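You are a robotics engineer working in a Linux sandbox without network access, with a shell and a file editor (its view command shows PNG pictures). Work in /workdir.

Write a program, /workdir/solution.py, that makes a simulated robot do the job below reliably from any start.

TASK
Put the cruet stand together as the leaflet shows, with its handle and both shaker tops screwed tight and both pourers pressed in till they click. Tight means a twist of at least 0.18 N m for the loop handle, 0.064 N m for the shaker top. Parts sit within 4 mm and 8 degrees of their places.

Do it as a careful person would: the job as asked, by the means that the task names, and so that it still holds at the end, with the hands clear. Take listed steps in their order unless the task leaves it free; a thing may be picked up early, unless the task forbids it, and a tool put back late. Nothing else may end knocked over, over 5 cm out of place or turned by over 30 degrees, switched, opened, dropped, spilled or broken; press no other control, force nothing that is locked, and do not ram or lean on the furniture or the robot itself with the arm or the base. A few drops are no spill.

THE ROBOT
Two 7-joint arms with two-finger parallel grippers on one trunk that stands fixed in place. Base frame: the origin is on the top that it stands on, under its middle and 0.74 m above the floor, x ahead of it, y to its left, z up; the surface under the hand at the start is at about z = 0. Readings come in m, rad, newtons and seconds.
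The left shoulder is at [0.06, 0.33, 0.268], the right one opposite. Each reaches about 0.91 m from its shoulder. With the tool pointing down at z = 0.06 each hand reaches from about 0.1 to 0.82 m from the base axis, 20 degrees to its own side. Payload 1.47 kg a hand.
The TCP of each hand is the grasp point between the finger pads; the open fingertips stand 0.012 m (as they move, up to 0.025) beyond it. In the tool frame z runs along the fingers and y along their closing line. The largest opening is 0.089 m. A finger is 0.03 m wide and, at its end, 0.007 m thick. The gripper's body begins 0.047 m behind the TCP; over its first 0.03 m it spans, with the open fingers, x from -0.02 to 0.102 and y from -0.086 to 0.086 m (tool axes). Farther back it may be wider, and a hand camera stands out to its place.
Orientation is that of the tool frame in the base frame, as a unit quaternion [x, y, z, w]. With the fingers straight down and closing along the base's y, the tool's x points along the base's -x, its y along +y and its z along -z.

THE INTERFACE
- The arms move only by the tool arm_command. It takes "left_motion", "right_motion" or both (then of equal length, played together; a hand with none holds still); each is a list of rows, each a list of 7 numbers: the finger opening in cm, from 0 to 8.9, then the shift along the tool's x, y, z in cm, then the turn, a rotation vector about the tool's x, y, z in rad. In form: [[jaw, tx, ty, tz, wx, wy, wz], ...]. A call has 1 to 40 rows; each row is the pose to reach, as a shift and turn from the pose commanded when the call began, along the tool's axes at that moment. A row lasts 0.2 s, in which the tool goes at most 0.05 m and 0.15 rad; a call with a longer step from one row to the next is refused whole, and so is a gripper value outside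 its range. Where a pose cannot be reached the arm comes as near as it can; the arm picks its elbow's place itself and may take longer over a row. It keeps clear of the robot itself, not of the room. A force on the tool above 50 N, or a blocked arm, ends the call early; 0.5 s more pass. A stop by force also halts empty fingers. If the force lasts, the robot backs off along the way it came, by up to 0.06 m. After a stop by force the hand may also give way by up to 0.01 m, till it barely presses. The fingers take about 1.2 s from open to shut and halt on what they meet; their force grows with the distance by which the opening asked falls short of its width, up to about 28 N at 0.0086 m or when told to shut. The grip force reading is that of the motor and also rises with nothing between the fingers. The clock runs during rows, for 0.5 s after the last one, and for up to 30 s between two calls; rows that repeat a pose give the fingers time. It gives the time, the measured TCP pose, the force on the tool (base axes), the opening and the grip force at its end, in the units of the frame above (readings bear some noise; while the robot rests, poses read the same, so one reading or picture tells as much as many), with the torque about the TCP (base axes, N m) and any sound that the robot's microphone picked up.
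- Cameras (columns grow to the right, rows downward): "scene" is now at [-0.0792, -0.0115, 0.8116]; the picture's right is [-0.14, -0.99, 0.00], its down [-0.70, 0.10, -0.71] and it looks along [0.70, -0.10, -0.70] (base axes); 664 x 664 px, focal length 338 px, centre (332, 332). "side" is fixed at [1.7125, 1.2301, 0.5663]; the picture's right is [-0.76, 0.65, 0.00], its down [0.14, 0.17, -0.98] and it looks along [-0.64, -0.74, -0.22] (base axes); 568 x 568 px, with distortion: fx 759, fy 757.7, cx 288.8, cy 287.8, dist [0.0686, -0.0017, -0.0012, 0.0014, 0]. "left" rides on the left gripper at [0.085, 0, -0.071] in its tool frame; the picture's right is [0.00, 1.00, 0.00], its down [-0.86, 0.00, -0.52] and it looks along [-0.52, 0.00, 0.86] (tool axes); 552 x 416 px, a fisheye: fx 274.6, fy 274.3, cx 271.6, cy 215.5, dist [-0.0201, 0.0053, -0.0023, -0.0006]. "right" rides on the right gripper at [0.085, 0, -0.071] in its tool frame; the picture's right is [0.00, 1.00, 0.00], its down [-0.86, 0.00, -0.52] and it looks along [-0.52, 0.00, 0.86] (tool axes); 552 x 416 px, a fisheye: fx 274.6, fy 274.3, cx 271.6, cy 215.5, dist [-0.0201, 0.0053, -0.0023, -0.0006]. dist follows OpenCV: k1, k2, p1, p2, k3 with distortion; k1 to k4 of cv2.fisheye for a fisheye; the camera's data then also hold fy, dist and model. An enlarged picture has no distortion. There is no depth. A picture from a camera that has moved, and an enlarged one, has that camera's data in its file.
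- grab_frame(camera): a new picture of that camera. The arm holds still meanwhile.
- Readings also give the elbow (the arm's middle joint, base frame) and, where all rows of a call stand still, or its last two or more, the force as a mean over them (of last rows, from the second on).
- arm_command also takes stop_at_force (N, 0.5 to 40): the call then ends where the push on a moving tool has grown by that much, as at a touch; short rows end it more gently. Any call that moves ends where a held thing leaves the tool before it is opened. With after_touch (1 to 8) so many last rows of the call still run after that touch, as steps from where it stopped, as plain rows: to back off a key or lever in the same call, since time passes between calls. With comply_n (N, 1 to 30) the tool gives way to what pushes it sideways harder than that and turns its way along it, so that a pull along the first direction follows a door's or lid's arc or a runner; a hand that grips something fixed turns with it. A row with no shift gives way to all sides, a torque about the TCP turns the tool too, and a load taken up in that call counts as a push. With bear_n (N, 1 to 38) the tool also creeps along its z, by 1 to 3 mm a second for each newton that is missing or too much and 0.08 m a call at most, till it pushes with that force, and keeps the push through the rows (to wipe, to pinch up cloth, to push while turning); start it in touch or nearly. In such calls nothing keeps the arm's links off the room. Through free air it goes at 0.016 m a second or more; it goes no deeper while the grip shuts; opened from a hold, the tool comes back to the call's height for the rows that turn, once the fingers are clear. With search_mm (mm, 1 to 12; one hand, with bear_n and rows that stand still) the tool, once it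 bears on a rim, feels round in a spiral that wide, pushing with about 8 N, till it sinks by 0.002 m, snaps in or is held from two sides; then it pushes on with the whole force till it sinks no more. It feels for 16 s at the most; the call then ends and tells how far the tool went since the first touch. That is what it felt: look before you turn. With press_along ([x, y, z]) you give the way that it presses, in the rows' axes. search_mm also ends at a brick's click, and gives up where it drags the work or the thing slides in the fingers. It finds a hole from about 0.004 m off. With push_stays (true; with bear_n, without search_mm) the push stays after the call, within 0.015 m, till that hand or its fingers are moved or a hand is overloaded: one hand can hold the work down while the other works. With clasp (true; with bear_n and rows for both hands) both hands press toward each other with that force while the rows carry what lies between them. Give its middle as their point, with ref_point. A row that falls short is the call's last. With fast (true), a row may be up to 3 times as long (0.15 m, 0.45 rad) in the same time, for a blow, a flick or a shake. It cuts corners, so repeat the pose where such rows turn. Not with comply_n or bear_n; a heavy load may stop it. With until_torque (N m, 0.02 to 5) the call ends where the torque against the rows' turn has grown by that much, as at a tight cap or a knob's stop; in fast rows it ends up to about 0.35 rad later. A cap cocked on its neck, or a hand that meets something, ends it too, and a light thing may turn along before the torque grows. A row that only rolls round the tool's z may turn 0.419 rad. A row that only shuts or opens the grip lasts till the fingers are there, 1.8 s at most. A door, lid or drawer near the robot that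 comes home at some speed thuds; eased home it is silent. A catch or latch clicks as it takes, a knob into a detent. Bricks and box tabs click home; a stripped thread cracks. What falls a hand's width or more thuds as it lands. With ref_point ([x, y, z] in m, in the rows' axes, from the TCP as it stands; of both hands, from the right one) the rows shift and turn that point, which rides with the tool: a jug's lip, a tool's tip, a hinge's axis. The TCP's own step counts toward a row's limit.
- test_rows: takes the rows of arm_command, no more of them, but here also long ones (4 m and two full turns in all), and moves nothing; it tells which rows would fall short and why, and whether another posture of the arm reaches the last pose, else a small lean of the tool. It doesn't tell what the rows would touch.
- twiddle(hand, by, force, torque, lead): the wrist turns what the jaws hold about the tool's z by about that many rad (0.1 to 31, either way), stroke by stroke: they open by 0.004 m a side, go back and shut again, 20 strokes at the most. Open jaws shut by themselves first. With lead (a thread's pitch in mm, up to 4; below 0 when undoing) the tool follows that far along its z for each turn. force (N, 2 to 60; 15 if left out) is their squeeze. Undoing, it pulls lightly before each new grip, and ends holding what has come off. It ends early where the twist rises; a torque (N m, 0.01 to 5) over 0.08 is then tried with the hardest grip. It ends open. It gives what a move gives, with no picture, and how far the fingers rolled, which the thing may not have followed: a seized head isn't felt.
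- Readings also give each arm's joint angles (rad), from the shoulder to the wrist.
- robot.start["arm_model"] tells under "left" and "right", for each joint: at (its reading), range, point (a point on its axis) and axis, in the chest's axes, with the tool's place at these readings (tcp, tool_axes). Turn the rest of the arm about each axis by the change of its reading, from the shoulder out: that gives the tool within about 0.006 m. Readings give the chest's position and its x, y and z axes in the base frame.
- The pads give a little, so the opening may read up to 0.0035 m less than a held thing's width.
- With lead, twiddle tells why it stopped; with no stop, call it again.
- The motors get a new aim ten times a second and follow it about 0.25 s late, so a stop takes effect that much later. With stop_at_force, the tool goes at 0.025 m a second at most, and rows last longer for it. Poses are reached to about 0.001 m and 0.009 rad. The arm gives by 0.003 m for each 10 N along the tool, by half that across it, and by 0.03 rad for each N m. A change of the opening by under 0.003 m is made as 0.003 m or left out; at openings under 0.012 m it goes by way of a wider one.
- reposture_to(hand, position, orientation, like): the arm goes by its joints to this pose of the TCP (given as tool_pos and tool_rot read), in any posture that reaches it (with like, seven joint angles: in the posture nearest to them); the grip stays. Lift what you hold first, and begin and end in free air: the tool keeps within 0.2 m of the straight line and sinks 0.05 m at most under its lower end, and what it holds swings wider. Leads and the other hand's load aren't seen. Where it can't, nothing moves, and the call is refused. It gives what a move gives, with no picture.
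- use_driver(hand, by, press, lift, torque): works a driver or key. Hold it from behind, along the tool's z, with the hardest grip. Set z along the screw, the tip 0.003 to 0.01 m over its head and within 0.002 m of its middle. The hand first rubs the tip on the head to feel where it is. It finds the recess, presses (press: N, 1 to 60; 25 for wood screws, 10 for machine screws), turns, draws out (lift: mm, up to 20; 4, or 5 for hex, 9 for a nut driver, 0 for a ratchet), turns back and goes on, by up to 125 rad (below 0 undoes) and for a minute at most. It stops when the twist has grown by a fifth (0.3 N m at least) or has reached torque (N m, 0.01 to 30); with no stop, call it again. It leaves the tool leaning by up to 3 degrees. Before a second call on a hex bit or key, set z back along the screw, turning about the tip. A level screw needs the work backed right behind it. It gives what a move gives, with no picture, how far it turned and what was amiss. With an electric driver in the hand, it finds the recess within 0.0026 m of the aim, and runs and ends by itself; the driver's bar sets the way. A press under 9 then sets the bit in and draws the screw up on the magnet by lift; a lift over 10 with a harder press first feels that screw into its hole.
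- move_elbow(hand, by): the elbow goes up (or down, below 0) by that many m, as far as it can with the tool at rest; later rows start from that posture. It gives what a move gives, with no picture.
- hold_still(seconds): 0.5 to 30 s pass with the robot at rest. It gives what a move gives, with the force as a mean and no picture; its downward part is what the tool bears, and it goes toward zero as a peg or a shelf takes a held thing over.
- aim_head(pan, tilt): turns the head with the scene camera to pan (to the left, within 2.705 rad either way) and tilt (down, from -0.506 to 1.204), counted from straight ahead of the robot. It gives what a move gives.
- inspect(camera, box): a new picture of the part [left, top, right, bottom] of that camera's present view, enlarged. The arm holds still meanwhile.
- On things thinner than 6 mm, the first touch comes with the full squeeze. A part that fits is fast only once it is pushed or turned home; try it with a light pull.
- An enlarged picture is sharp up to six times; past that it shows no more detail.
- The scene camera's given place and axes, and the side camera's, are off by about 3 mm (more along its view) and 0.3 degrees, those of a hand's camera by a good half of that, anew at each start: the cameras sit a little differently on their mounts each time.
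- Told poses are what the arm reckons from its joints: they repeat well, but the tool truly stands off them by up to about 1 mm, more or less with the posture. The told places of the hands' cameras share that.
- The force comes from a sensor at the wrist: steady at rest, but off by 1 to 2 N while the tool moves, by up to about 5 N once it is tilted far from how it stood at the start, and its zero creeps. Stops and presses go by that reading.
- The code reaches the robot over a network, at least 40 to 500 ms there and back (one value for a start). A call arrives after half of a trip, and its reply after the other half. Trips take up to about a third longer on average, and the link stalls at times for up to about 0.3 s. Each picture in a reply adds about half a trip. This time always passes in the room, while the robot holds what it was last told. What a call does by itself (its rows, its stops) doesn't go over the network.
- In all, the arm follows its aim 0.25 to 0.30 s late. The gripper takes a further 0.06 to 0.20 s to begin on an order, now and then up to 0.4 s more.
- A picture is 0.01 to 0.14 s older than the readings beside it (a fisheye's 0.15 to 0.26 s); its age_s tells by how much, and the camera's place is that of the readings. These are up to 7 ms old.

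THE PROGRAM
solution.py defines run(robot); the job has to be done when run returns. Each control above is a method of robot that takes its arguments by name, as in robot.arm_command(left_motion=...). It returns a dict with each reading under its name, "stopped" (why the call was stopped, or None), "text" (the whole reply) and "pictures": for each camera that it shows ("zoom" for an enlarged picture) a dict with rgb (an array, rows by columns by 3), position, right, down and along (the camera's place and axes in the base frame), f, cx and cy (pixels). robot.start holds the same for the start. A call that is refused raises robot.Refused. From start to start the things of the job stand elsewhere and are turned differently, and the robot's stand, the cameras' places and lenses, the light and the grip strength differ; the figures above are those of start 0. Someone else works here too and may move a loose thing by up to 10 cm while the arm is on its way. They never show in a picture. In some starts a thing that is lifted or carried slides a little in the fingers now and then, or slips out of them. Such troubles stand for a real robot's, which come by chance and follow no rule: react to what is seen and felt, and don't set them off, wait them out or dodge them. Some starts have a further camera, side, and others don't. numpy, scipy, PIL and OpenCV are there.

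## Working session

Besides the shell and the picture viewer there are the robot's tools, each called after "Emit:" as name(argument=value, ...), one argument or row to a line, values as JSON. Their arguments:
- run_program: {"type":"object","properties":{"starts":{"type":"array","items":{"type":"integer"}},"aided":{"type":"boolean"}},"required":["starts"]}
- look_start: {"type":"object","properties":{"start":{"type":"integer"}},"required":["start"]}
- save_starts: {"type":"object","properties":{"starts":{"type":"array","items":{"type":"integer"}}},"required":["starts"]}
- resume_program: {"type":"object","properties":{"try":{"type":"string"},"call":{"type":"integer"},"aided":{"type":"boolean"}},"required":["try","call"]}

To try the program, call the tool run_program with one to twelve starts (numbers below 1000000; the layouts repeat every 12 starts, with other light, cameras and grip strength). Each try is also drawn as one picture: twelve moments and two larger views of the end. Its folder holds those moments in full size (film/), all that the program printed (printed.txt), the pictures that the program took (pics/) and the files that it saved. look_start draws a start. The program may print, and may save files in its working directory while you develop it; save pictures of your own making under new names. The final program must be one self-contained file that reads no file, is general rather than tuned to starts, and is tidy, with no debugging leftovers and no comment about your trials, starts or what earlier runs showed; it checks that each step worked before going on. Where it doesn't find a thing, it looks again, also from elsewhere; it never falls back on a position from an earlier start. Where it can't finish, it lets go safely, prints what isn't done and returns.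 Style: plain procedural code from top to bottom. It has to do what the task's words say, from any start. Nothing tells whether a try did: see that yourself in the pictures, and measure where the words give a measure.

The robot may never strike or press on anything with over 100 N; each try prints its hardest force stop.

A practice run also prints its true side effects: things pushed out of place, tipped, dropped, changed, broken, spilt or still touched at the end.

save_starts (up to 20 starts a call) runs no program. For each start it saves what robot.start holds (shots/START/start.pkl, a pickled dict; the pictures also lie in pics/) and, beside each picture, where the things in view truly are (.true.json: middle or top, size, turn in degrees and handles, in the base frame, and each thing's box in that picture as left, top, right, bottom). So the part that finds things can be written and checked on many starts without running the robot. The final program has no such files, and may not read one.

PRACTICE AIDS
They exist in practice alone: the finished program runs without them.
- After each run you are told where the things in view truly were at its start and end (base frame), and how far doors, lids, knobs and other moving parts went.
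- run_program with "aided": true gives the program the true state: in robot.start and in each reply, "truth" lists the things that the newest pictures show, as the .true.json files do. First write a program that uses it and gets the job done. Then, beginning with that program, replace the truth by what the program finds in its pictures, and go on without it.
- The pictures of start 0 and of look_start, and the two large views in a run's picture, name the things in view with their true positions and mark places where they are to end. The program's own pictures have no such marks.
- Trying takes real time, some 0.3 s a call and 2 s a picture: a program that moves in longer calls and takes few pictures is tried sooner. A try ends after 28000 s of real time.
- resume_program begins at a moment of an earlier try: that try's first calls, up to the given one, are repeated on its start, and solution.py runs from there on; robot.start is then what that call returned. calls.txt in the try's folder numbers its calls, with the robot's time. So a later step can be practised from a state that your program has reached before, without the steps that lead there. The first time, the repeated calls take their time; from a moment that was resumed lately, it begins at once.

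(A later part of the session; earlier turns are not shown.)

```bash
cd /workdir; cat dev/p/1_head.py dev/p/4_see.py
```

```text
"""Puts the cruet stand together in the leaflet's order.

Lengths are in mm and angles in degrees, in the robot's base frame. A hand's pose
is [x, y, z, yaw, pitch]: with pitch > 0 the wrist leans toward the azimuth yaw,
and the hand's camera is on the far side of the fingers. A thing's pose is
[x, y, z, yaw, tilt] of the middle of its foot; its axis leans by tilt toward yaw.
"""
import cv2
import numpy as np
from scipy.spatial import cKDTree
from scipy.spatial.transform import Rotation

HANDS = ('left', 'right')
PARTS = ('dish', 'carrier', 'oil', 'vinegar', 'holder', 'salt', 'pepper', 'handle',
         'top 1', 'top 2', 'pourer 1', 'pourer 2')
SHAPE = {'oil': 'cruet', 'vinegar': 'cruet', 'salt': 'shaker', 'pepper': 'shaker'}
TRAY_FLOOR, TRAY_RIM, DISH_FLOOR = 4.0, 18.0, 6.0
TRAY_HALF = np.array([162.5, 132.5])
BLACK = np.float32(14)  # a picture's values scale with the light as if black lay this far under zero

# Outlines of the round things, as (radius, height) from the foot up.
PROFILE = {
    'dish': [(82, 0), (82, 12)],
    'cruet': [(21, 0), (21, 68), (10.5, 96), (10.5, 110)],
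    'shaker': [(16, 0), (16, 50), (12, 50), (12, 61)],
    'holder': [(14, 0), (14, 52), (11, 52), (11, 68)],
    'top': [(16, 0), (16, 13.5), (10, 17), (3, 18)],
    'pourer': [(6.8, 0), (7, 12), (12, 12), (12, 24), (4, 27), (2.3, 54)],
    'handle': [(8, 0), (8, 48)],
    'socket': [(11.5, 0), (11.5, 12)],
}
# The carrier's rings, as (x, y, outer radius) from its sleeve.
RINGS = {'holder': (0, -51.2, 18), 'salt': (-47.2, -26.2, 20), 'pepper': (47.2, -26.2, 20),
         'oil': (-36.3, 29.9, 25), 'vinegar': (36.3, 29.9, 25)}
# What each part sits on, how far over that thing's foot it is set, and how far it sinks past the rim to get there.
SEATS = {'carrier': ('dish', 6, 82), 'handle': ('dish', 78, 10), **dict.fromkeys(RINGS, ('dish', 6, 33)),
         'top 1': ('salt', 56, 5), 'top 2': ('pepper', 56, 5), 'pourer 1': ('vinegar', 99, 11), 'pourer 2': ('oil', 99, 11)}
# How far a thing can slide down in the fingers and still be held.
SLIDE = {**dict.fromkeys(PARTS, 16), 'dish': 22, 'carrier': 22, 'handle': 40}

state = {}  # the robot, its last reply, and what each hand holds and was last told
things = {}  # name -> pose, as last seen
fitted = []  # the parts that sit on the dish


def shape(name):
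    """The kind of body that a name such as 'salt' or 'top 2' stands for."""
    word = name.split()[0]
    return SHAPE.get(word, word)


def turn(yaw, tilt):
    """Rotation matrices: tilt about y, then yaw about z."""
    yaw, tilt = np.broadcast_arrays(np.radians(yaw), np.radians(tilt))
    c, s, up, out = np.cos(yaw), np.sin(yaw), np.cos(tilt), np.sin(tilt)
    return np.stack([c * up, -s, c * out, s * up, c, s * out, -out, 0 * c, up], -1).reshape(c.shape + (3, 3))


def tool_axes(pose):
    pose = np.asarray(pose, float)
    return turn(pose[..., 3], pose[..., 4] + 180)


def heading(yaw):
    a = np.radians(yaw)
    return np.stack([np.cos(a), np.sin(a), 0 * a], -1)


def wrap(angle, period=360):
    return (angle + period / 2) % period - period / 2


def raised(pose, by):
    return np.asarray(pose, float) + [0, 0, by, 0, 0]


def line(a, b, step):
    """Points from a to b, both included, no farther apart than step."""
    a, b = np.asarray(a, float), np.asarray(b, float)
    return np.linspace(a, b, int(np.ceil(np.linalg.norm(b - a) / step)) + 1)


def grid(*ranges):
    """Every mix of these values, as rows."""
    return np.stack(np.meshgrid(*ranges, indexing='ij'), -1).reshape(-1, len(ranges)).astype(float)


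def circle(radius, z, x=0.0, y=0.0, step=4.0):
    count = max(6, int(2 * np.pi * radius / step))
    return heading(np.arange(count) * 360 / count) * radius + [x, y, z]


def frame(half, z):
    """The corners of a rectangle, with the first one once more at the end."""
    return np.array([[x * half[0], y * half[1], z] for x, y in ((-1, -1), (1, -1), (1, 1), (-1, 1), (-1, -1))], float)


def skin(name):
    """Points on a thing's surface, in its own frame."""
    kind = shape(name)
    outline = PROFILE.get(kind, [])
    parts = [circle(r, z) for a, b in zip(outline, outline[1:]) for r, z in line(a, b, 6)]
    if kind == 'dish':
        parts += [circle(5, z) for z in range(10, 89, 6)]
    if kind == 'carrier':
        parts += [circle(12, z) for z in range(2, 69, 6)]
        parts += [circle(r, z, x, y) for x, y, r in RINGS.values() for z in (0, 33)]
    if kind == 'handle':
        parts += [circle(r, x)[:, ::-1] + [0, 0, 71.5] for r, x in ((24.5, 0), (21, -4), (21, 4))]
    if kind == 'tray':
        rims = frame(TRAY_HALF, TRAY_RIM), frame(TRAY_HALF - 5, TRAY_RIM)
        parts += [line(a, b, 4) for corners in rims for a, b in zip(corners, corners[1:])]
    if kind == 'leaflet':
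        parts += [line((97, y, 0), (-53, y, 265), 12) for y in range(-210, 211, 12)]
    return np.vstack(parts)


def placed(points, pose):
    return points @ turn(pose[3], pose[4]).T + pose[:3]


def seat_pose(name):
    base, height, _ = SEATS[name]
    x, y, _ = RINGS.get(name, (0, 0, 0))
    return np.array([*placed(np.array([x, y, height]), things[base]), things[base][3] + 110 * (name == 'handle'), 0])


def seated(name):
    return name in SEATS and things[name][4] < 5 and np.linalg.norm(things[name][:3] - seat_pose(name)[:3]) < 9


def obstacles(*but):
    clouds = [placed(skin(n), p) for n, p in things.items() if n not in but]
    return np.vstack([np.zeros((1, 3)), state['cloth'], *clouds])


def floor(places):
    """The height of what lies flat at these places: the table, a tray or the dish."""
    places = np.asarray(places, float)[..., :2]
    height = np.zeros(places.shape[:-1])
    for name, pose in things.items():
        local = (places - pose[:2]) @ turn(pose[3], 0)[:2, :2]
        if shape(name) == 'tray':
            height = np.where((np.abs(local) < TRAY_HALF).all(-1), TRAY_FLOOR, height)
        if name == 'dish':
            height = np.where(np.linalg.norm(local, axis=-1) < 80, DISH_FLOOR, height)
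    return height


# ---------------------------------------------------------------- outlines and how well a picture shows them

def rim(radius, z, front, back=None, x=0.0, y=0.0):
    """A round edge. It shows where the face `front` is turned to the eye, and the face `back` away from it.

    A face is given by its normal: 0 outward, 90 up, 180 inward. An edge is a set of rows, each with a point,
    the edge's direction, an offset across the line of sight, and two normals that must face the eye.
    """
    out = circle(radius, 0, step=2 + radius / 10) / radius
    normals = [out * np.cos(a) + [0, 0, np.sin(a)] for a in np.radians([front, front if back is None else back + 180])]
    return np.hstack([out * radius + [x, y, z], np.cross([0, 0, 1], out), 0 * out[:, :1], *normals])


def ridge(a, b, normal=(0, 0, 1), offset=0.0, step=3):
    """A straight edge from a to b."""
    points, along = line(a, b, step), np.subtract(b, a) / np.linalg.norm(np.subtract(b, a))
    return np.array([[*p, *along, offset, *normal, *normal] for p in (points[1:] + points[:-1]) / 2])


def ridges(corners, step=3):
    return np.vstack([ridge(a, b, step=step) for a, b in zip(corners, corners[1:])])


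def flanks(radius, a, b):
    """The two outlines of a round bar from a to b; a and b may be plain heights on the axis."""
    a, b = [p if np.ndim(p) else (0, 0, p) for p in (a, b)]
    return np.vstack([ridge(a, b, (0, 0, 0), side * radius) for side in (1, -1)])


LOOP = heading(np.arange(-150, 151, 10))[:, ::-1] * 20.5 + [0, 0, 71.5]
EDGES = {
    'dish': [rim(82.6, 12, 90), rim(79.6, 12, 90), rim(77.7, 6, 180)],
    'carrier': [ridges(frame((8.9, 8.9), 66.4), 2), ridges(frame((4.5, 4.5), 66.4), 2)] + [
        rim(r - inward, z, face, None, x, y) for x, y, r in RINGS.values()
        for inward, z, face in ((0, 33, 90), (2.4, 33, 90), (0, 24.8, 0), (2.3, 24.8, 180))],
    'handle': [flanks(4, a, b) for a, b in zip(LOOP, LOOP[1:])] + [flanks(7.9, 16, 46)] * 2,
    'cruet': [flanks(21, 2, 66), rim(20.5, 0, 0), rim(21, 22.3, 0), rim(21.2, 60.5, 0), rim(20.8, 68.7, 180, 90),
              rim(14.9, 76.3, 90), rim(10.5, 96, 90), rim(10.5, 110, 90), flanks(10.4, 97, 109), flanks(7, 97, 109)],
    'shaker': [flanks(16.1, 2, 48), rim(15.2, 0, 0), rim(16.1, 12.6, 0), rim(16.1, 49.8, 0), rim(16.1, 49.6, 90, 0),
               rim(14.1, 47.4, 90), rim(12, 50.2, 90), rim(12.1, 60.2, 90), flanks(12, 51, 60)],
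    'holder': [flanks(13.9, 0, 52), rim(13.8, 0, 0), rim(14, 52, 0), rim(14, 52, 90, 0), rim(13.8, 0, -90, 0)],
    'top': [flanks(16, 0, 13), rim(16, 0, 0), rim(16, 13.5, 0), rim(16, 13.5, 70, 0), rim(16, 0, -70, 0), rim(13, 0, -70, 70)],
    'pourer': [flanks(6.7, 0, 11), flanks(11.9, 12, 23), flanks(3.2, 28, 37), flanks(2.7, 37, 45), flanks(2.1, 45, 54),
               rim(6.3, 0, 0), rim(6.3, 0, -90, 0), rim(11.8, 12, 0), rim(11.8, 12, -90, 0), rim(11.8, 23.4, 0),
               rim(11.8, 23.4, 75, 0)],
    'socket': [rim(11.5, 12, 90), rim(7.5, 12, 90), rim(11.5, 0, 0)],
    'tray': [ridges(frame(TRAY_HALF, TRAY_RIM), 12)],
    'leaflet': [ridges([(97, -210, 0), (97, 210, 0), (-53, 210, 265), (-53, -210, 265), (97, -210, 0)], 12),
                ridges([(60, -210, 0), (-96, -210, 0), (-96, 210, 0), (60, 210, 0)], 12)],
}
# Where the coloured things show their colour, and that colour as logarithms of red/green, green/blue and brightness.
PAINT = {
    'cruet': [rim(21, 30, 0), rim(21, 42, 0), rim(9, 74, 90)], 'shaker': [rim(16, 20, 0), rim(16, 27, 0)],
    'holder': [rim(6, 68, 90), rim(11, 58, 0), rim(11, 64, 0)], 'top': [rim(8, 17, 90), rim(8, 0, -90), rim(16, 7, 0)],
    'pourer': [rim(12, 18, 0), rim(7, 6, 0), rim(9, 25, 90)], 'socket': [rim(9.5, 12, 90)],
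    'tray': [ridges(frame(TRAY_HALF - 20, TRAY_FLOOR), 40)], 'cloth': [ridge((-1, 0, 20), (1, 0, 20))],
}
COLOUR = {'oil': (0.12, 0.9, 4.55), 'vinegar': (0.66, -0.07, 4.3), 'salt': (0, 0.03, 4.95), 'pepper': (0.06, 0.15, 3.65),
          'holder': (0.13, 0.25, 4.25), 'top': (0, 0.01, 4.75), 'pourer': (-0.03, 0.01, 4),
          'tray': (-0.28, 0.16, 4.5), 'socket': (-0.33, 0.16, 4.45)}


def edges(name):
    """A thing's edges. Once the carrier sits on the dish, the dish is known by both."""
    model = np.vstack(EDGES[shape(name)])
    if name == 'dish' and fitted:
        model = np.vstack([model, edges('carrier') + DISH_FLOOR * np.eye(13)[2]])
    return model


def project(view, points):
    """Columns and rows of the points in the picture."""
    seen = (points - view['eye']) @ view['axes']
    depth = np.maximum(seen[..., 2], 1)
    return view['f'] * seen[..., 0] / depth + view['cx'], view['f'] * seen[..., 1] / depth + view['cy']


def prepare(picture, gains=1):
    """A picture with its camera in mm, and its edges as thin lines that carry their doubled direction."""
    tone = cv2.GaussianBlur(np.sqrt(picture['rgb'].astype(np.float32) + 8), (0, 0), 1.0)
    gx, gy = cv2.Sobel(tone, -1, 1, 0), cv2.Sobel(tone, -1, 0, 1)
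    strength = gx ** 2 + gy ** 2
    channel = strength.argmax(2)[..., None]
    dx, dy = [(1000 * np.take_along_axis(g, channel, 2)[..., 0]).astype(np.int16) for g in (gx, gy)]
    thin = cv2.Canny(dx, dy, 0, 0, L2gradient=True) > 0
    strength = strength.sum(2)
    weight = thin / (strength + 25 * np.percentile(strength, 30) + 0.5)
    lines = np.dstack([(gx ** 2 - gy ** 2).sum(2), 2 * (gx * gy).sum(2)]) * weight[..., None]
    rgb = (picture['rgb'] + BLACK) * gains - BLACK
    rgb = np.clip(np.where(picture['rgb'] > 250, rgb.max(2, keepdims=True), rgb), 0, 255).astype(np.uint8)
    return dict(rgb=cv2.GaussianBlur(rgb, (0, 0), 1.0), lines=lines.astype(np.float32), blur=0,
                eye=1000 * np.array(picture['position']), axes=camera_axes(picture),
                f=picture['f'], cx=picture['cx'], cy=picture['cy'])


def photo(hand, place, size):
    """An enlarged picture from the hand's camera of what lies within size of the place.

    The camera is reckoned from the tool, so that its error is the same when a part is taken and when it is set.
    """
    lens = state['lens'][hand]
    tcp, tool = measured(hand)
    ray = ((place - tcp) @ tool - lens['eye']) @ lens['axes']
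    aside = np.linalg.norm(ray[:2]) + 1e-6
    half = min(lens['size'].min() // 2, int(lens['f'] * np.arctan(size / np.linalg.norm(ray))))
    centre = np.clip(lens['centre'] + lens['f'] * np.arctan2(aside, ray[2]) * ray[:2] / aside, half, lens['size'] - half)
    box = [int(edge) for edge in (*(centre - half), *(centre + half))]
    view = prepare(call('inspect', camera=hand, box=box)['pictures']['zoom'], lens['gains'])
    view.update(eye=tcp + tool @ lens['eye'], axes=tool @ lens['axes'])
    return view


def sample(image, columns, rows):
    return cv2.remap(image, columns.astype(np.float32), rows.astype(np.float32), cv2.INTER_LINEAR)


def outline(view, model, poses):
    """For each pose and edge point: its column and row, its doubled direction, and how much it shows."""
    spin = turn(poses[:, 3], poses[:, 4])
    to_camera = (view['axes'].T @ spin).astype(np.float32)
    point, along, front, back = [
        np.moveaxis((to_camera.reshape(-1, 3) @ model[:, i:i + 3].T.astype(np.float32)).reshape(len(poses), 3, -1), 1, 0)
        for i in (0, 3, 7, 10)]
    ray = point + ((poses[:, :3] - view['eye']) @ view['axes']).T[..., None].astype(np.float32)
    shows = ((ray * front).sum(0) <= 0) & ((ray * back).sum(0) <= 0)
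    radius = model[:, 6].astype(np.float32)
    if radius.any():
        near = ray - along * (ray * along).sum(0)
        apart = np.maximum((near ** 2).sum(0), 1)
        shows &= apart > radius ** 2
        ray += (np.cross(along, near, axis=0) * np.sqrt(np.abs(apart - radius ** 2)) - near * radius) * (radius / apart)
    x, y = ray[:2] / np.maximum(ray[2], 1)
    dx, dy = along[0] - x * along[2], along[1] - y * along[2]
    length = np.sqrt(dx ** 2 + dy ** 2) + 1e-6
    columns, rows = view['f'] * x + view['cx'], view['f'] * y + view['cy']
    shows &= (np.minimum(columns, rows) > 0) & (columns < view['rgb'].shape[1] - 1) & (rows < view['rgb'].shape[0] - 1)
    return columns, rows, np.stack([dy ** 2 - dx ** 2, -2 * dx * dy], -1) / length[..., None] ** 2, shows * length


def match(views, model, poses, slack):
    """For each pose, the share of the outline that the pictures show to within about slack mm."""
    found, total, shown = np.zeros((3, len(poses)))
    middles = poses[:, :3] + turn(poses[:, 3], poses[:, 4]) @ model[:, :3].mean(0)
    reach = np.ptp(model[:, :3], axis=0).max() / 2
    for view in views:
        distance = np.linalg.norm(middles - view['eye'], axis=1)
        half = np.array(view['rgb'].shape[1::-1])[:, None] / 2
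        inside = np.flatnonzero((np.abs(project(view, middles) - half) < half + reach * view['f'] / distance).all(0))
        if not len(inside):
            continue
        blur = 1.4 ** max(0, round(np.log(slack * view['f'] / distance[inside].mean()) / np.log(1.4)))
        if blur != view['blur']:
            view.update(blur=blur, blurred=cv2.GaussianBlur(view['lines'], (0, 0), blur) * 2.5 * blur)
        for part in np.array_split(inside, 1 + len(inside) * len(model) // 50000):
            columns, rows, direction, weight = outline(view, model, poses[part])
            fit = np.minimum(np.einsum('nmi,nmi->nm', sample(view['blurred'], columns, rows), direction), 1)
            found[part] += (fit * weight).sum(1) / distance[part] ** 4
            total[part] += weight.sum(1) / distance[part] ** 4
            shown[part] += weight.sum(1)
    return found / (total + 1e-20) * np.minimum(1, shown / (0.22 * len(model)))


def colours(views, name, poses):
    """The mean colour that the pictures show where the thing would show its own."""
    found, total = np.zeros((len(poses), 3)), np.full((len(poses), 1), 1e-3)
    paint = np.vstack(PAINT[shape(name)])
    spin = turn(poses[:, 3], poses[:, 4]).transpose(0, 2, 1)
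    for view in views:
        ray = view['eye'] - poses[:, None, :3] - paint[:, :3] @ spin
        columns, rows, _, shows = outline(view, paint, poses)
        weight = (shows > 0) * ((ray * (paint[:, 7:10] @ spin)).sum(-1) / (ray ** 2).sum(-1) * 400) ** 2
        found += (np.log(sample(view['rgb'], columns, rows) + 8.0) * weight[..., None]).sum(1)
        total += weight.sum(1, keepdims=True)
    return found / total @ np.array([[1, 0, 1 / 3], [-1, 1, 1 / 3], [0, -1, 1 / 3]])


def nearest(view, points):
    """A picture of how far from the eye the body with these points is; infinite where it is not."""
    depths = (points - view['eye']) @ view['axes'][:, 2]
    spots = np.column_stack([*np.clip(project(view, points), -999, 9999), depths])[depths > 20]
    picture = np.full(view['rgb'].shape[:2], 1e6, np.float32)
    for column, row, depth in spots[np.argsort(-spots[:, 2])]:
        cv2.circle(picture, (int(column), int(row)), int(4 * view['f'] / depth + 0.5), depth, -1)
    return picture


def in_sight(view, model, pose, cover):
    """The edges at this pose that the body with the points `cover` does not hide."""
    columns, rows, _, _ = outline(view, model, pose[None])
    depths = (placed(model[:, :3], pose) - view['eye']) @ view['axes'][:, 2]
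    shown = sample(nearest(view, cover), columns, rows)[0] > depths - 5
    return model[shown] if shown.mean() > 0.15 else model


def climb(rate, pose, moves, size, least=0.05):
    """The pose near this one that rates best. It tries mixes of the moves, in ever smaller sizes."""
    mixes = grid(*[[0, -1, 1]] * len(moves)) @ np.array(moves, float)
    for _ in range(60):
        rates = rate(pose + size * mixes, max(size, 0.35))
        pose = pose + size * mixes[np.argmax(rates)]
        if np.argmax(rates) == 0:
            size /= 2
            if size < least:
                break
    return pose, rates.max()
```

```bash
cd /workdir; cat dev/p/6_task.py
```

```text
# ---------------------------------------------------------------- taking and setting down

# Grips on a thing that stands: its width, the fingers' opening, the height of the TCP over its foot,
# and the pitches of the hand in the order of preference.
GRIP = {
    'dish': (9.5, 40, 75, [0]), 'carrier': (18, 40, 68, [0]), 'handle': (8, 40, 76, [0]),
    'holder': (28, 40, 63.7, [30, -30, 20, -20]), 'shaker': (32, 44, 63.7, [30, -30, 20, -20]),
    'top': (32, 44, 29.7, [30, -30]), 'cruet': (21, 34, 123, [0]), 'pourer': (24, 34, 32, [-45]),
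}
# Grips on a thing that lies, from which a quarter turn stands it up: width, opening, the TCP's place along it, pitch.
TIP = {'pourer': (24, 34, 32, 45), 'top': (32, 44, 26, 60), 'shaker': (32, 44, 48, 45), 'holder': (28, 40, 48, 45),
       'cruet': (42, 54, 66, 45), 'handle': (16, 60, 40, 48)}
# Grips on a thing that lies, from straight above: width, opening, places along it, and the pads' depth under its axis.
LIFTS = {
    'pourer': [(24, 32, (18, 11, 25, 5, 31), 3), (23.5, 32, (18, 11, 25), -3), (6, 14, (43, 48), 3), (14, 20, (-7, -9), 2.5)],
    'top': [(32, 42, (7, 0, 14), 5)], 'shaker': [(32, 42, (28, 18, 38), 5)], 'holder': [(28, 38, (28, 18, 38), 5)],
    'cruet': [(42, 52, (40, 28, 52), 5)], 'handle': [(16, 26, (24, 12), 4), (49, 60, (71.5,), 3)],
}
AROUND = np.arange(0, 360, 10.0)
DABS = 0.55 * np.sqrt(np.arange(32))[:, None] * heading(137.5 * np.arange(32))  # a spiral of places round a hole


def nearer_hand(name):
    return min(HANDS, key=lambda hand: np.linalg.norm(things[name][:2] - shoulder(hand)[:2]))


def sizes(name):
    """The width at which the thing is held as it rests now, and the opening for that."""
    return (TIP if things[name][4] > 45 else GRIP)[shape(name)][:2]


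def grips(hand, name, pose, pitch):
    """The hand's poses that hold the thing, were it at this pose. If it does not stand, they can tip it up."""
    kind = shape(name)
    if pose[4] < 45:
        yaws = {'carrier': pose[3] + AROUND[::9], 'handle': pose[3] + AROUND[9::18]}.get(kind, AROUND)
        height, aside = pose[2] + GRIP[kind][2], 24.3 * np.sin(np.radians(pitch)) * (kind == 'pourer')
    else:
        aside, pitch = TIP[kind][2:]
        height = floor(middle(name, pose)) + heading(pitch) @ [24.5, 15, 0] + 1.3
        yaws, aside = ([pose[3]], aside) if pose[4] < 135 else (AROUND, 13.7)
    return within_wrist(hand, [[*(pose[:2] + aside * heading(yaw)[:2]), height, yaw, pitch] for yaw in yaws])


def best(hand, poses, opening, points):
    """The pose with the most room, and that room. Among roomy poses the wrist's middle is preferred."""
    gaps = merit(hand, poses, opening, points)
    i = np.argmax(np.minimum(gaps, 12) - np.abs(poses[:, 3] - middle_yaw(hand, poses)) / 100 - np.arange(len(poses)) / 1000)
    return poses[i], gaps[i]


def grasp(hand, name, options, fit=None):
    """Looks at the thing twice from close by, and shuts the fingers on it at the best of options(pose)."""
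    size, opening = fit or sizes(name)
    use(hand)
    grip, gap = best(hand, options(things[name]), opening, obstacles(name))
    if gap < 0.5:
        doubt(name)
        travel(hand, [*things[name][:2], 210, middle_yaw(hand, things[name]), 0])
        look(hand, name)
        raise RuntimeError(f'there is no room to take the {name}')
    # A part in its seat is found by what it sits on, unless the camera looks straight down on it.
    shown = SEATS[name][0] if seated(name) and grip[4] < 15 else name
    # A standing loop shows its yaw only when it is seen face on.
    aside = np.copysign(90, middle_yaw(hand, grip) - grip[3]) * (shown == 'handle' and things[name][4] < 45)
    state['jaw'][hand] = state['opening'] = opening
    travel(hand, grip + [0, 0, 60, aside, 0])
    for turned, height in ((aside, 55), (0, 35)):
        sure = look(hand, shown)[1]
        poses = options(things[name])
        grip = poses[np.argmin(np.linalg.norm(poses - grip, axis=1))]
        glide(hand, [grip + [0, 0, 55, turned, 0], grip + [0, 0, height, turned, 0]])
    state['rest'] = reading(hand, 'ft_force'), reading(hand, 'ft_torque')
    move(hand, grip, step=6, stop_at_force=6)
    if actual(hand)[2] > grip[2] + 2 or not -4 < set_jaws(hand, 0) - size < 2.5:
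        state['failed'].append(grip)
        if not sure or width(hand) < 1:
            doubt(name)
        raise RuntimeError(f'the fingers did not get hold of the {name}')


def hold(hand, name):
    """Notes how the hand holds the thing, which the fingers have set in their middle."""
    pose, grip = things[name], state['pose'][hand]
    tcp, tool = measured(hand)
    state['held'][hand] = dict(name=name, origin=grip, foot=(pose[:3] - tcp) @ tool * [1, 0, 1],
                               axes=tool.T @ turn(grip[3] if is_round(name, pose[4]) else pose[3], pose[4]))
    state.update(loose=None, fallen={})


def carried(hand, pose):
    """The pose of what the hand holds, were the hand at this pose."""
    held, tool = state['held'][hand], tool_axes(pose)
    axes = tool @ held['axes']
    yaw = np.degrees(np.arctan2(-axes[0, 1], axes[1, 1]))
    tilt = np.degrees(np.arctan2(axes[:, 2] @ heading(yaw), axes[2, 2]))
    return np.array([*(pose[:3] + tool @ held['foot']), yaw + 180 * (tilt < -45), abs(tilt)])


def check_hold(hand):
    """Looks at what the hand holds, for how far it has slid down and how far aside the camera takes it to be."""
    held = state['held'][hand]
    name, pose = held['name'], carried(hand, actual(hand))
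    tcp, tool = measured(hand)
    pose[:3] = tcp + tool @ held['foot']
    view = photo(hand, middle(name, pose), 110 if name == 'carrier' else 55)
    model = in_sight(view, edges(name), pose, fingers(hand))
    moves = [[*tool[:, 1], 0, 0]]
    if name != 'handle':  # its loop is seen edge on, which does not show its height
        moves.append([0, 0, 1, 0, 0])
        poses = pose + grid([0], [0], np.arange(-SLIDE[name], 2), [0], [0])
        pose = poses[np.argmax(match([view], model, poses, 0.8))]
    pose, rate = climb(lambda poses, step: match([view], model, poses, step), pose, moves, 0.8)
    if rate > 0.25:
        held['foot'] = (pose[:3] - tcp) @ tool


def carrying_to(hand, place, yaw, pitch):
    """The hand's pose, at this yaw and pitch, that brings the foot of what it holds to the place."""
    foot = tool_axes([0, 0, 0, yaw, pitch]) @ state['held'][hand]['foot']
    return np.array([*(np.asarray(place)[:3] - foot), yaw, pitch])


def lower(hand, goal, clear, force=5):
    """Goes down to the goal, feeling its way for the last clear mm. Returns how far over the goal it is stopped."""
    glide(hand, raised(goal, clear))
    move(hand, raised(goal, -3), step=force / 2, stop_at_force=force)
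    return actual(hand)[2] - goal[2]


def release(hand):
    state['held'][hand] = None
    set_jaws(hand, state['opening'])
    glide(hand, raised(actual(hand), 60), step=15)


def let_go(hand):
    """After a mishap: puts back what the hand still holds, opens it and lifts it clear."""
    held = state['held'][hand]
    if held and width(hand) > 1:
        if not held.get('returned'):
            held['returned'] = True
            travel(hand, raised(held['origin'], SLIDE[held['name']] + 14))
        move(hand, [*state['pose'][hand][:2], held['origin'][2] - 3, *state['pose'][hand][3:]], step=3, stop_at_force=5)
    state['held'][hand] = None
    if state['jaw'][hand] == 0:
        set_jaws(hand, state['opening'])
    if state['pose'][hand][2] < 220:
        move(hand, raised(actual(hand), 60), step=5, stop_at_force=8)


# ---------------------------------------------------------------- things that lie, or stand in a tight place

def open_spots(hand, points):
    """A few places that are well clear of these points and handy for the hand, the best one first."""
    homes = np.array([things[n] for n in things if shape(n) in ('tray', 'dish')])
    spots = grid(homes[:, 0].mean() + np.arange(-90, 121, 15), np.arange(homes[:, 1].min() - 120, homes[:, 1].max() + 121, 15))
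    far = np.linalg.norm(spots - [500, 0.75 * shoulder(hand)[1]], axis=1)
    rates = np.minimum(cKDTree(points[:, :2]).query(spots)[0], 70) - far / 30
    chosen = []
    for _ in range(10):
        chosen.append(spots[np.argmax(rates)])
        rates[np.linalg.norm(spots - chosen[-1], axis=1) < 50] = -np.inf
    return chosen


def put_down(hand, name):
    """Sets the part that has just been taken down in the open, turned as far toward its usual rest as the wrist allows."""
    hold(hand, name)
    pitches = np.arange(-45, 61)
    tilts = np.array([carried(hand, np.array([0, 0, 0, 0, pitch]))[4] for pitch in pitches])
    height, tilt = min(RESTS[shape(name)], key=lambda rest: max(np.abs(tilts - rest[1]).min(), 3))
    pitch = pitches[np.argmin(np.abs(tilts - tilt))]
    points = obstacles(name)
    body = np.vstack([load(hand), hand_skin(hand_boxes(width(hand))[:1], 8)])
    plans = []
    for spot in open_spots(hand, points):
        for goal in within_wrist(hand, [[*spot, 0, yaw, pitch] for yaw in AROUND[::2]]):
            goal[:2] += spot - middle(name, carried(hand, goal))[:2]
            goal[2] = floor(spot) - (body @ tool_axes(goal)[2]).min()
            pose = np.array([*carried(hand, goal)[:2], floor(spot) + height, carried(hand, goal)[3], tilt])
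            gap = merit(hand, goal, state['opening'], points)[0]
            if tilt > 45 and gap > 0:  # it has to be taken again
                gap = min(gap, merit(hand, grips(hand, name, pose, 0), TIP[shape(name)][1], points).max())
            plans.append((min(gap, 15) - abs(goal[3] - state['pose'][hand][3]) / 100, gap, goal, pose))
        _, gap, goal, pose = max(plans, key=lambda plan: plan[0])
        if gap > 6:
            break
    if gap < 0.5:
        raise RuntimeError(f'there is no room to put the {name} down')
    travel(hand, raised(goal, SLIDE[name] + 14))
    lower(hand, goal, SLIDE[name])
    things[name] = pose
    release(hand)
    look(hand, name)


def roll_clear(hand, name):
    """Rolls a lying thing under the shut fingertips, to the side where it has more room. It goes half as far as they do."""
    size, _, places, _ = LIFTS[shape(name)][0]
    crown = np.array([0, 0, places[0]])
    tree = cKDTree(obstacles(name)[:, :2])
    sides = things[name][3] + np.array([90, -90])
    way = max(heading(sides), key=lambda way: tree.query((placed(crown, things[name]) + 20 * way)[:2])[0])
    grasp(hand, name, lambda pose: within_wrist(
        hand, [[*(placed(crown, pose) - 9 * way + [0, 0, size / 2 + 26]), yaw, 0] for yaw in sides]), (0, 0))
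    push(hand, [0, 0, 7], state['rest'][0])
    start = state['pose'][hand]
    move(hand, start + [*(36 * way), 0, 0], step=4, stop_at_force=12)
    things[name] = things[name] + (state['pose'][hand] - start) * [0.5, 0.5, 0, 0, 0]
    release(hand)
    look(hand, name)


def take_lying(hand, name):
    """Takes a lying thing from straight above, after rolling it clear if there is no room for the fingers."""
    def options(pose, places, depth):
        return within_wrist(hand, [[*(placed(np.array([0, 0, along]), pose) + [0, 0, 24.3 - depth]), pose[3] + flip, 0]
                                   for along in places for flip in (0, 180)])
    lifts = LIFTS[shape(name)]
    for rolls_left in (2, 1, 0):
        # A grip over the axis stays above the rims, wherever they are, and so needs less room.
        gaps = [best(hand, options(things[name], places, depth), opening, obstacles(name))[1] * (4 if depth < 0 else 1)
                for _, opening, places, depth in lifts]
        if max(gaps) > 2.5 or not rolls_left:
            break
        roll_clear(hand, name)
    size, opening, *where = lifts[np.argmax(np.minimum(gaps, 4))]
    grasp(hand, name, lambda pose: options(pose, *where), (size, opening))


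def from_above(hand, name, pose):
    """Upright grips on a thing that stands either way up, also with the thing off the middle of the pads."""
    poses = grips(hand, name, np.array([*pose[:2], floor(pose), 0, 0]), 0)
    return np.array([grip + [*(by * heading(grip[3])), 0, 0] for by in (0, 7, -7) for grip in poses])


def make_ready(hand, name):
    """Moves a part from a tight place into the open, and stands it up. A pourer is tipped up only on its way."""
    for moves in range(3):
        pose, points, pitches = things[name], obstacles(name), GRIP[shape(name)][3]
        gap = max(best(hand, grips(hand, name, pose, pitch), sizes(name)[1], points)[1] for pitch in pitches)
        tight = gap < 3 and not moves
        if leans(name, pose) or tight and not is_round(name, pose[4]) and pose[4] > 5:
            take_lying(hand, name)
        elif tight and pitches[0]:
            grasp(hand, name, lambda pose: from_above(hand, name, pose))
        elif pose[4] > 45 and shape(name) != 'pourer':
            grasp(hand, name, lambda pose: grips(hand, name, pose, 0))
        else:
            return
        put_down(hand, name)


# ---------------------------------------------------------------- the stand as a whole

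def tighten_handle(hand, force):
    """Turns the handle on a degree at a time and returns the twist. A loop that is nearly in line is brought into line."""
    push(hand, [0, 0, force], state['rest'][0])
    most = 0
    for _ in range(32):
        send(hand, state['pose'][hand] - [0, 0, 0, 1, 0])
        most = max(most, (reading(hand, 'ft_torque') - state['rest'][1])[2])
        askew = 'handle' not in fitted and 3 < wrap(state['pose'][hand][3] - things['dish'][3], 180) < 20
        if most > (0.56 if askew else 0.28):
            break
    return most


def leave_handle(hand):
    """Lets go of the handle and looks where the stand is. The fingers tell the loop's yaw better than a picture does."""
    yaw = actual(hand)[3] + 90
    set_jaws(hand, 14)
    release(hand)
    look(hand, 'dish')
    things['handle'][2:4] = 74, yaw


def turn_stand(hand, by):
    """Lifts the stand just off the table by its handle, and turns it."""
    def options(pose):
        poses = grips(hand, 'handle', pose, 0)
        return poses[[np.argmin(np.abs(poses[:, 3] + by / 2 - middle_yaw(hand, pose)))]]
    grasp(hand, 'handle', options)
    start = state['pose'][hand]
    move(hand, raised(start, 9), step=3)
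    weight = (state['rest'][0] - reading(hand, 'ft_force'))[2]
    stopped = weight < 4 or move(hand, start + [0, 0, 9, by, 0], swing=6, until_torque=0.15)
    move(hand, [*start[:2], start[2] - 3, state['pose'][hand][3], 0], step=2, stop_at_force=16)
    if stopped or by > 0:  # if the stand has brushed the table, that may have loosened the handle
        for force in (8, 12, 16, 20):
            if tighten_handle(hand, force) > 0.25:
                break
    note('dish', things['dish'] + [0, 0, 0, actual(hand)[3] - start[3], 0])
    leave_handle(hand)
    if stopped:
        raise RuntimeError('the stand did not turn freely')


def present(hand, rate, enough):
    """Turns the stand, if need be, till rate() finds enough room for the work at hand."""
    rates, kept = [], dict(things)
    for by in sorted(range(-160, 181, 20), key=abs):
        note('dish', things['dish'] + [0, 0, 0, by, 0])
        rates.append((min(rate(), enough), -abs(by), by))
        things.update(kept)
        if rates[-1][0] >= enough or 'handle' not in fitted:
            break
    by = max(rates)[2]
    parts = int(np.ceil(abs(by) / 120))
    for _ in range(parts):
        turn_stand(hand, by / parts)


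def plan_setting(hand, name):
    """The hand's pose that sets the part in its seat, at a pitch at which it can be taken too, and the room."""
    _, opening, _, pitches = GRIP[shape(name)]
    points = obstacles(name, SEATS[name][0])
    plans = []
    for pitch in pitches:
        goal, gap = best(hand, grips(hand, name, seat_pose(name), pitch), opening, points[points[:, 2] > 40])
        if gap > 0:
            taking = best(hand, grips(hand, name, things[name], pitch), sizes(name)[1], obstacles(name))[1]
            # The part comes in over the handle, and the arm must not be stretched out up there.
            elbow = postures(hand, raised(goal, 190 - seat_pose(name)[2]))[0][0, 3]
            gap = min(gap, taking + 3, 10 * elbow)
        plans.append((min(gap, 6), -len(plans), goal))
        if gap >= 6:
            break
    gap, _, goal = max(plans)
    return goal, gap


def feel_for_seat(hand, goal, sunk, force):
    """Dabs round a rim with what the hand holds, till it sinks to less than sunk mm over the goal."""
    for aside in DABS:
        pose = actual(hand)
        if pose[2] - goal[2] < sunk:
            break
        dab = goal + [*aside, 0, 0]
        glide(hand, [raised(pose, 3), [*dab[:2], pose[2] + 3, *dab[3:]]], step=2)
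        move(hand, raised(dab, -3), step=force / 2, stop_at_force=force)


def deliver(hand, name, yaw, pitch):
    """Carries the part over its seat, looks at the part and the seat once more, and lowers it into that seat."""
    base, _, entry = SEATS[name]
    clear = entry + SLIDE[name] + 8
    hold(hand, name)
    lookout = carrying_to(hand, raised(seat_pose(name), clear), yaw, pitch)
    if base != 'dish':
        lookout[:3] += 35 * heading(yaw) if pitch > 0 else [0, 0, 55]
        lookout = best(hand, lookout + grid([0], [0], [0, 25, 50, 75], [0], [0]), width(hand), obstacles(name))[0]
    travel(hand, lookout)
    check_hold(hand)
    look(hand, base)
    goal = carrying_to(hand, seat_pose(name), yaw, pitch)
    if base != 'dish' and pitch > 0:
        travel(hand, raised(goal, clear))
    sunk, force = min(entry * 0.55, 16), 5 if base == 'dish' else 3
    lower(hand, goal, clear, force)
    feel_for_seat(hand, goal, sunk, force)
    # A threaded part that sinks no deeper anywhere has slid in the fingers, and its thread has caught.
    if actual(hand)[2] - goal[2] > (SLIDE[name] if shape(name) in ('handle', 'top') else sunk):
        raise RuntimeError(f'the {name} does not go into its seat')
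    if name == 'handle' and actual(hand)[2] - goal[2] < -2:
        raise RuntimeError('the handle misses the stud')
    if actual(hand)[2] - goal[2] > 1.5:
        move(hand, [*actual(hand)[:2], *raised(goal, -3)[2:]], step=2, stop_at_force=5)
    things[name] = pose = np.array([*seat_pose(name)[:3], carried(hand, goal)[3], 0])
    state.update(loose=name, turned=0.0, sunk=0.0)
    release(hand)
    look(hand, name)
    if not seated(name):
        doubt(name)
        raise RuntimeError(f'the {name} is not in its seat')
    if name == 'handle':  # the stud centres it better than a picture shows
        things[name] = pose


def insert(name):
    """Sets a part loosely in its seat, unless it is there already."""
    if not seated(name):
        hand = nearer_hand(name)
        make_ready(hand, name)
        present(hand, lambda: plan_setting(hand, name)[1], 5)
        goal, gap = plan_setting(hand, name)
        if gap < 0.5:
            raise RuntimeError(f'there is no room to set the {name}')
        grasp(hand, name, lambda pose: grips(hand, name, pose, goal[4]))
        deliver(hand, name, *goal[3:])


def hand_at_stand():
    """The hand that has worked last."""
    return min(HANDS, key=lambda hand: np.linalg.norm(state['pose'][hand][:2] - things['dish'][:2]))


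# ---------------------------------------------------------------- the steps

def square_up(hand):
    """Takes the dish's square post anew till the opening shows that the pads lie on its faces."""
    way = 1
    for _ in range(6):
        before = width(hand)
        off = np.degrees(np.arcsin(np.clip((before / 8.1) ** 2 - 1, 0, 1))) / 2
        if off < 3:
            return
        set_jaws(hand, 24)
        glide(hand, state['pose'][hand] + [0, 0, 0, way * off, 0])
        if set_jaws(hand, 0) > before + 0.2:
            way = -way
    raise RuntimeError('the fingers do not lie square on the post')


def place_dish():
    """Sets the dish where both hands can work on it and get round it, with its post at a known yaw."""
    hand = nearer_hand('dish')
    points = obstacles('dish')
    spots = grid(np.arange(470, 561, 10), np.arange(-200, 201, 10), [0])
    free = cKDTree(points[points[:, 2] < 30, :2]).query(spots[:, :2])[0]
    spot = spots[np.argmin(np.linalg.norm(spots - [500, 10, 0], axis=1) + 10 * np.maximum(0, 138 - free))]
    grasp(hand, 'dish', lambda pose: grips(hand, 'dish', pose, 0)[::9])
    square_up(hand)
    hold(hand, 'dish')
    goal = carrying_to(hand, spot, state['pose'][hand][3] + wrap(10 - state['pose'][hand][3], 90), 0)
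    travel(hand, raised(goal, SLIDE['dish'] + 4))
    if lower(hand, goal, SLIDE['dish']) > SLIDE['dish'] - 2:
        raise RuntimeError('the dish does not come down on the table')
    things['dish'] = np.array([*spot, 190, 0])
    release(hand)
    look(hand, 'dish')
    state['site'] = things['dish'][:2].copy()


def fit_carrier():
    if not seated('carrier'):
        # The post's yaw holds only as long as nothing has moved or touched the dish.
        if np.linalg.norm(things['dish'][:2] - state.pop('site', np.inf)) > 8:
            place_dish()
            del state['site']
        hand = nearer_hand('carrier')

        def options(pose):
            poses = grips(hand, 'carrier', pose, 0)
            return poses[np.abs(poses[:, 3] + wrap(things['dish'][3] - pose[3]) - middle_yaw(hand, things['dish'])) < 140]
        grasp(hand, 'carrier', options)
        deliver(hand, 'carrier', state['pose'][hand][3] + wrap(things['dish'][3] - things['carrier'][3]), 0)
    things['dish'][3] = things['carrier'][3]
    fitted.append('carrier')


def fit_handle():
    things.setdefault('socket 3', things['handle'] * [1, 1, 1, 0, 0])  # the one in which the handle stands
    insert('handle')
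    hand = hand_at_stand()
    grasp(hand, 'handle', lambda pose: grips(hand, 'handle', pose, 0))
    goal, last = state['pose'][hand].copy(), middle_yaw(hand, things['dish']) - 90
    force = twist = 0
    for _ in range(16):
        move(hand, [*goal[:2], goal[2] - 2, *state['pose'][hand][3:]])
        goal[2:4] = goal[2] - (state['pose'][hand][3] - last) / 360, last
        stopped = move(hand, raised(goal, -2), until_torque=0.1)
        if stopped:
            force = min(force + 5, 20)
            twist = tighten_handle(hand, force)
        things['handle'][2:4] = max(74, goal[2] - GRIP['handle'][2]), actual(hand)[3] + 90
        if twist > 0.25:
            break
        if not stopped:
            move(hand, goal)
            set_jaws(hand, 68)
            glide(hand, goal + [0, 0, 0, 180, 0], swing=23)
            if set_jaws(hand, 0) < 1:
                doubt('handle')
                raise RuntimeError('the handle has come off the stud')
    else:
        raise RuntimeError('the handle does not come tight')
    leave_handle(hand)
    fitted.append('handle')


def fill_ring(name):
    insert(name)
    fitted.append(name)


def stroke_range(hand, name):
    """The widest run of poses, counter-clockwise, through which the hand can turn a top on its shaker."""
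    runs = [[]]
    for pitch in GRIP['top'][3]:
        poses = grips(hand, name, raised(seat_pose(name), -4), pitch)
        poses = poses[np.argsort(poses[:, 3])]
        runs.append([])
        for pose, gap in zip(poses, merit(hand, poses, 40, obstacles(name, SEATS[name][0]), lift=14)):
            runs[-1].append(pose) if gap > 2.5 else runs.append([])
    return np.array(max(runs, key=len))


def fit_top(name):
    """Screws a top down. The push keeps the shaker from turning along till the twist is about twice what is asked."""
    insert(name)
    hand = hand_at_stand()
    present(hand, lambda: len(stroke_range(hand, name)), 9)
    run = stroke_range(hand, name)
    if len(run) < 4:
        raise RuntimeError(f'there is no room to turn the {name}')
    grasp(hand, name, lambda pose: np.array([[*pose[:2], pose[2] + GRIP['top'][2], *grip[3:]] for grip in run]))
    entry, first, last = state['pose'][hand], run[-1, 3], run[0, 3]
    tight, limit = False, state['turned'] + 1400
    while not tight and state['turned'] < limit:
        start, press = state['pose'][hand], 8 if state['turned'] < 1000 else 12
        move(hand, raised(start, -press))
        height = actual(hand)[2]
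        stopped = move(hand, [*start[:2], start[2] - press, last, start[4]], until_torque=0.09)
        stroke = start[3] - actual(hand)[3]
        state['turned'] += max(stroke, 10)
        state['sunk'] += height - actual(hand)[2]
        tight = stopped and state['sunk'] > 3 and state['turned'] > (600 if stroke < 50 else 900)
        if not stopped:
            move(hand, raised(state['pose'][hand], press))
        things[name][2] = seat_pose(name)[2] - min(6, state['turned'] / 130)
        set_jaws(hand, 40)
        glide(hand, [*entry[:2], things[name][2] + GRIP['top'][2] + 2, first, entry[4]])
        set_jaws(hand, 0)
    goal = state['pose'][hand]
    push(hand, [0, 0, 13], state['rest'][0])
    move(hand, [*state['pose'][hand][:3], min(entry[3], first - 30), entry[4]], swing=4)
    move(hand, raised(actual(hand), -1))
    set_jaws(hand, 40)
    glide(hand, [*goal[:3], *entry[3:]])
    release(hand)
    look(hand, name)
    if not tight:
        raise RuntimeError(f'the {name} does not come tight')
    fitted.append(name)


def fit_pourer(name):
    """Sets a pourer in its cruet's neck, and presses on its collar, with the spout between the fingers, till it clicks."""
    state['snapped'] = False
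    insert(name)
    hand, cruet = hand_at_stand(), SEATS[name][0]

    def plan():
        poses = within_wrist(hand, [[*raised(things[name], 50)[:3], yaw, 0] for yaw in AROUND])
        return best(hand, poses, 12, obstacles(name, cruet))
    present(hand, lambda: plan()[1], 5)
    goal, gap = plan()
    if gap < 0.5:
        raise RuntimeError(f'there is no room to press the {name}')
    use(hand)
    state['jaw'][hand] = 12
    travel(hand, raised(goal, 55))
    look(hand, name)
    goal[:2] = things[name][:2]
    rest = reading(hand, 'ft_force')
    if abs(lower(hand, raised(goal, -4), 45) - 4) > 4:
        doubt(name)
        raise RuntimeError(f'the fingers did not come down on the collar of the {name}')
    for force in (10, 17, 24, 31, 38):
        if not state['snapped']:
            push(hand, [0, 0, force], rest)
    move(hand, raised(actual(hand), 10))
    glide(hand, raised(goal, 55))
    look(hand, name)
    if not state['snapped']:
        raise RuntimeError(f'the {name} did not click')
    fitted.append(name)
```

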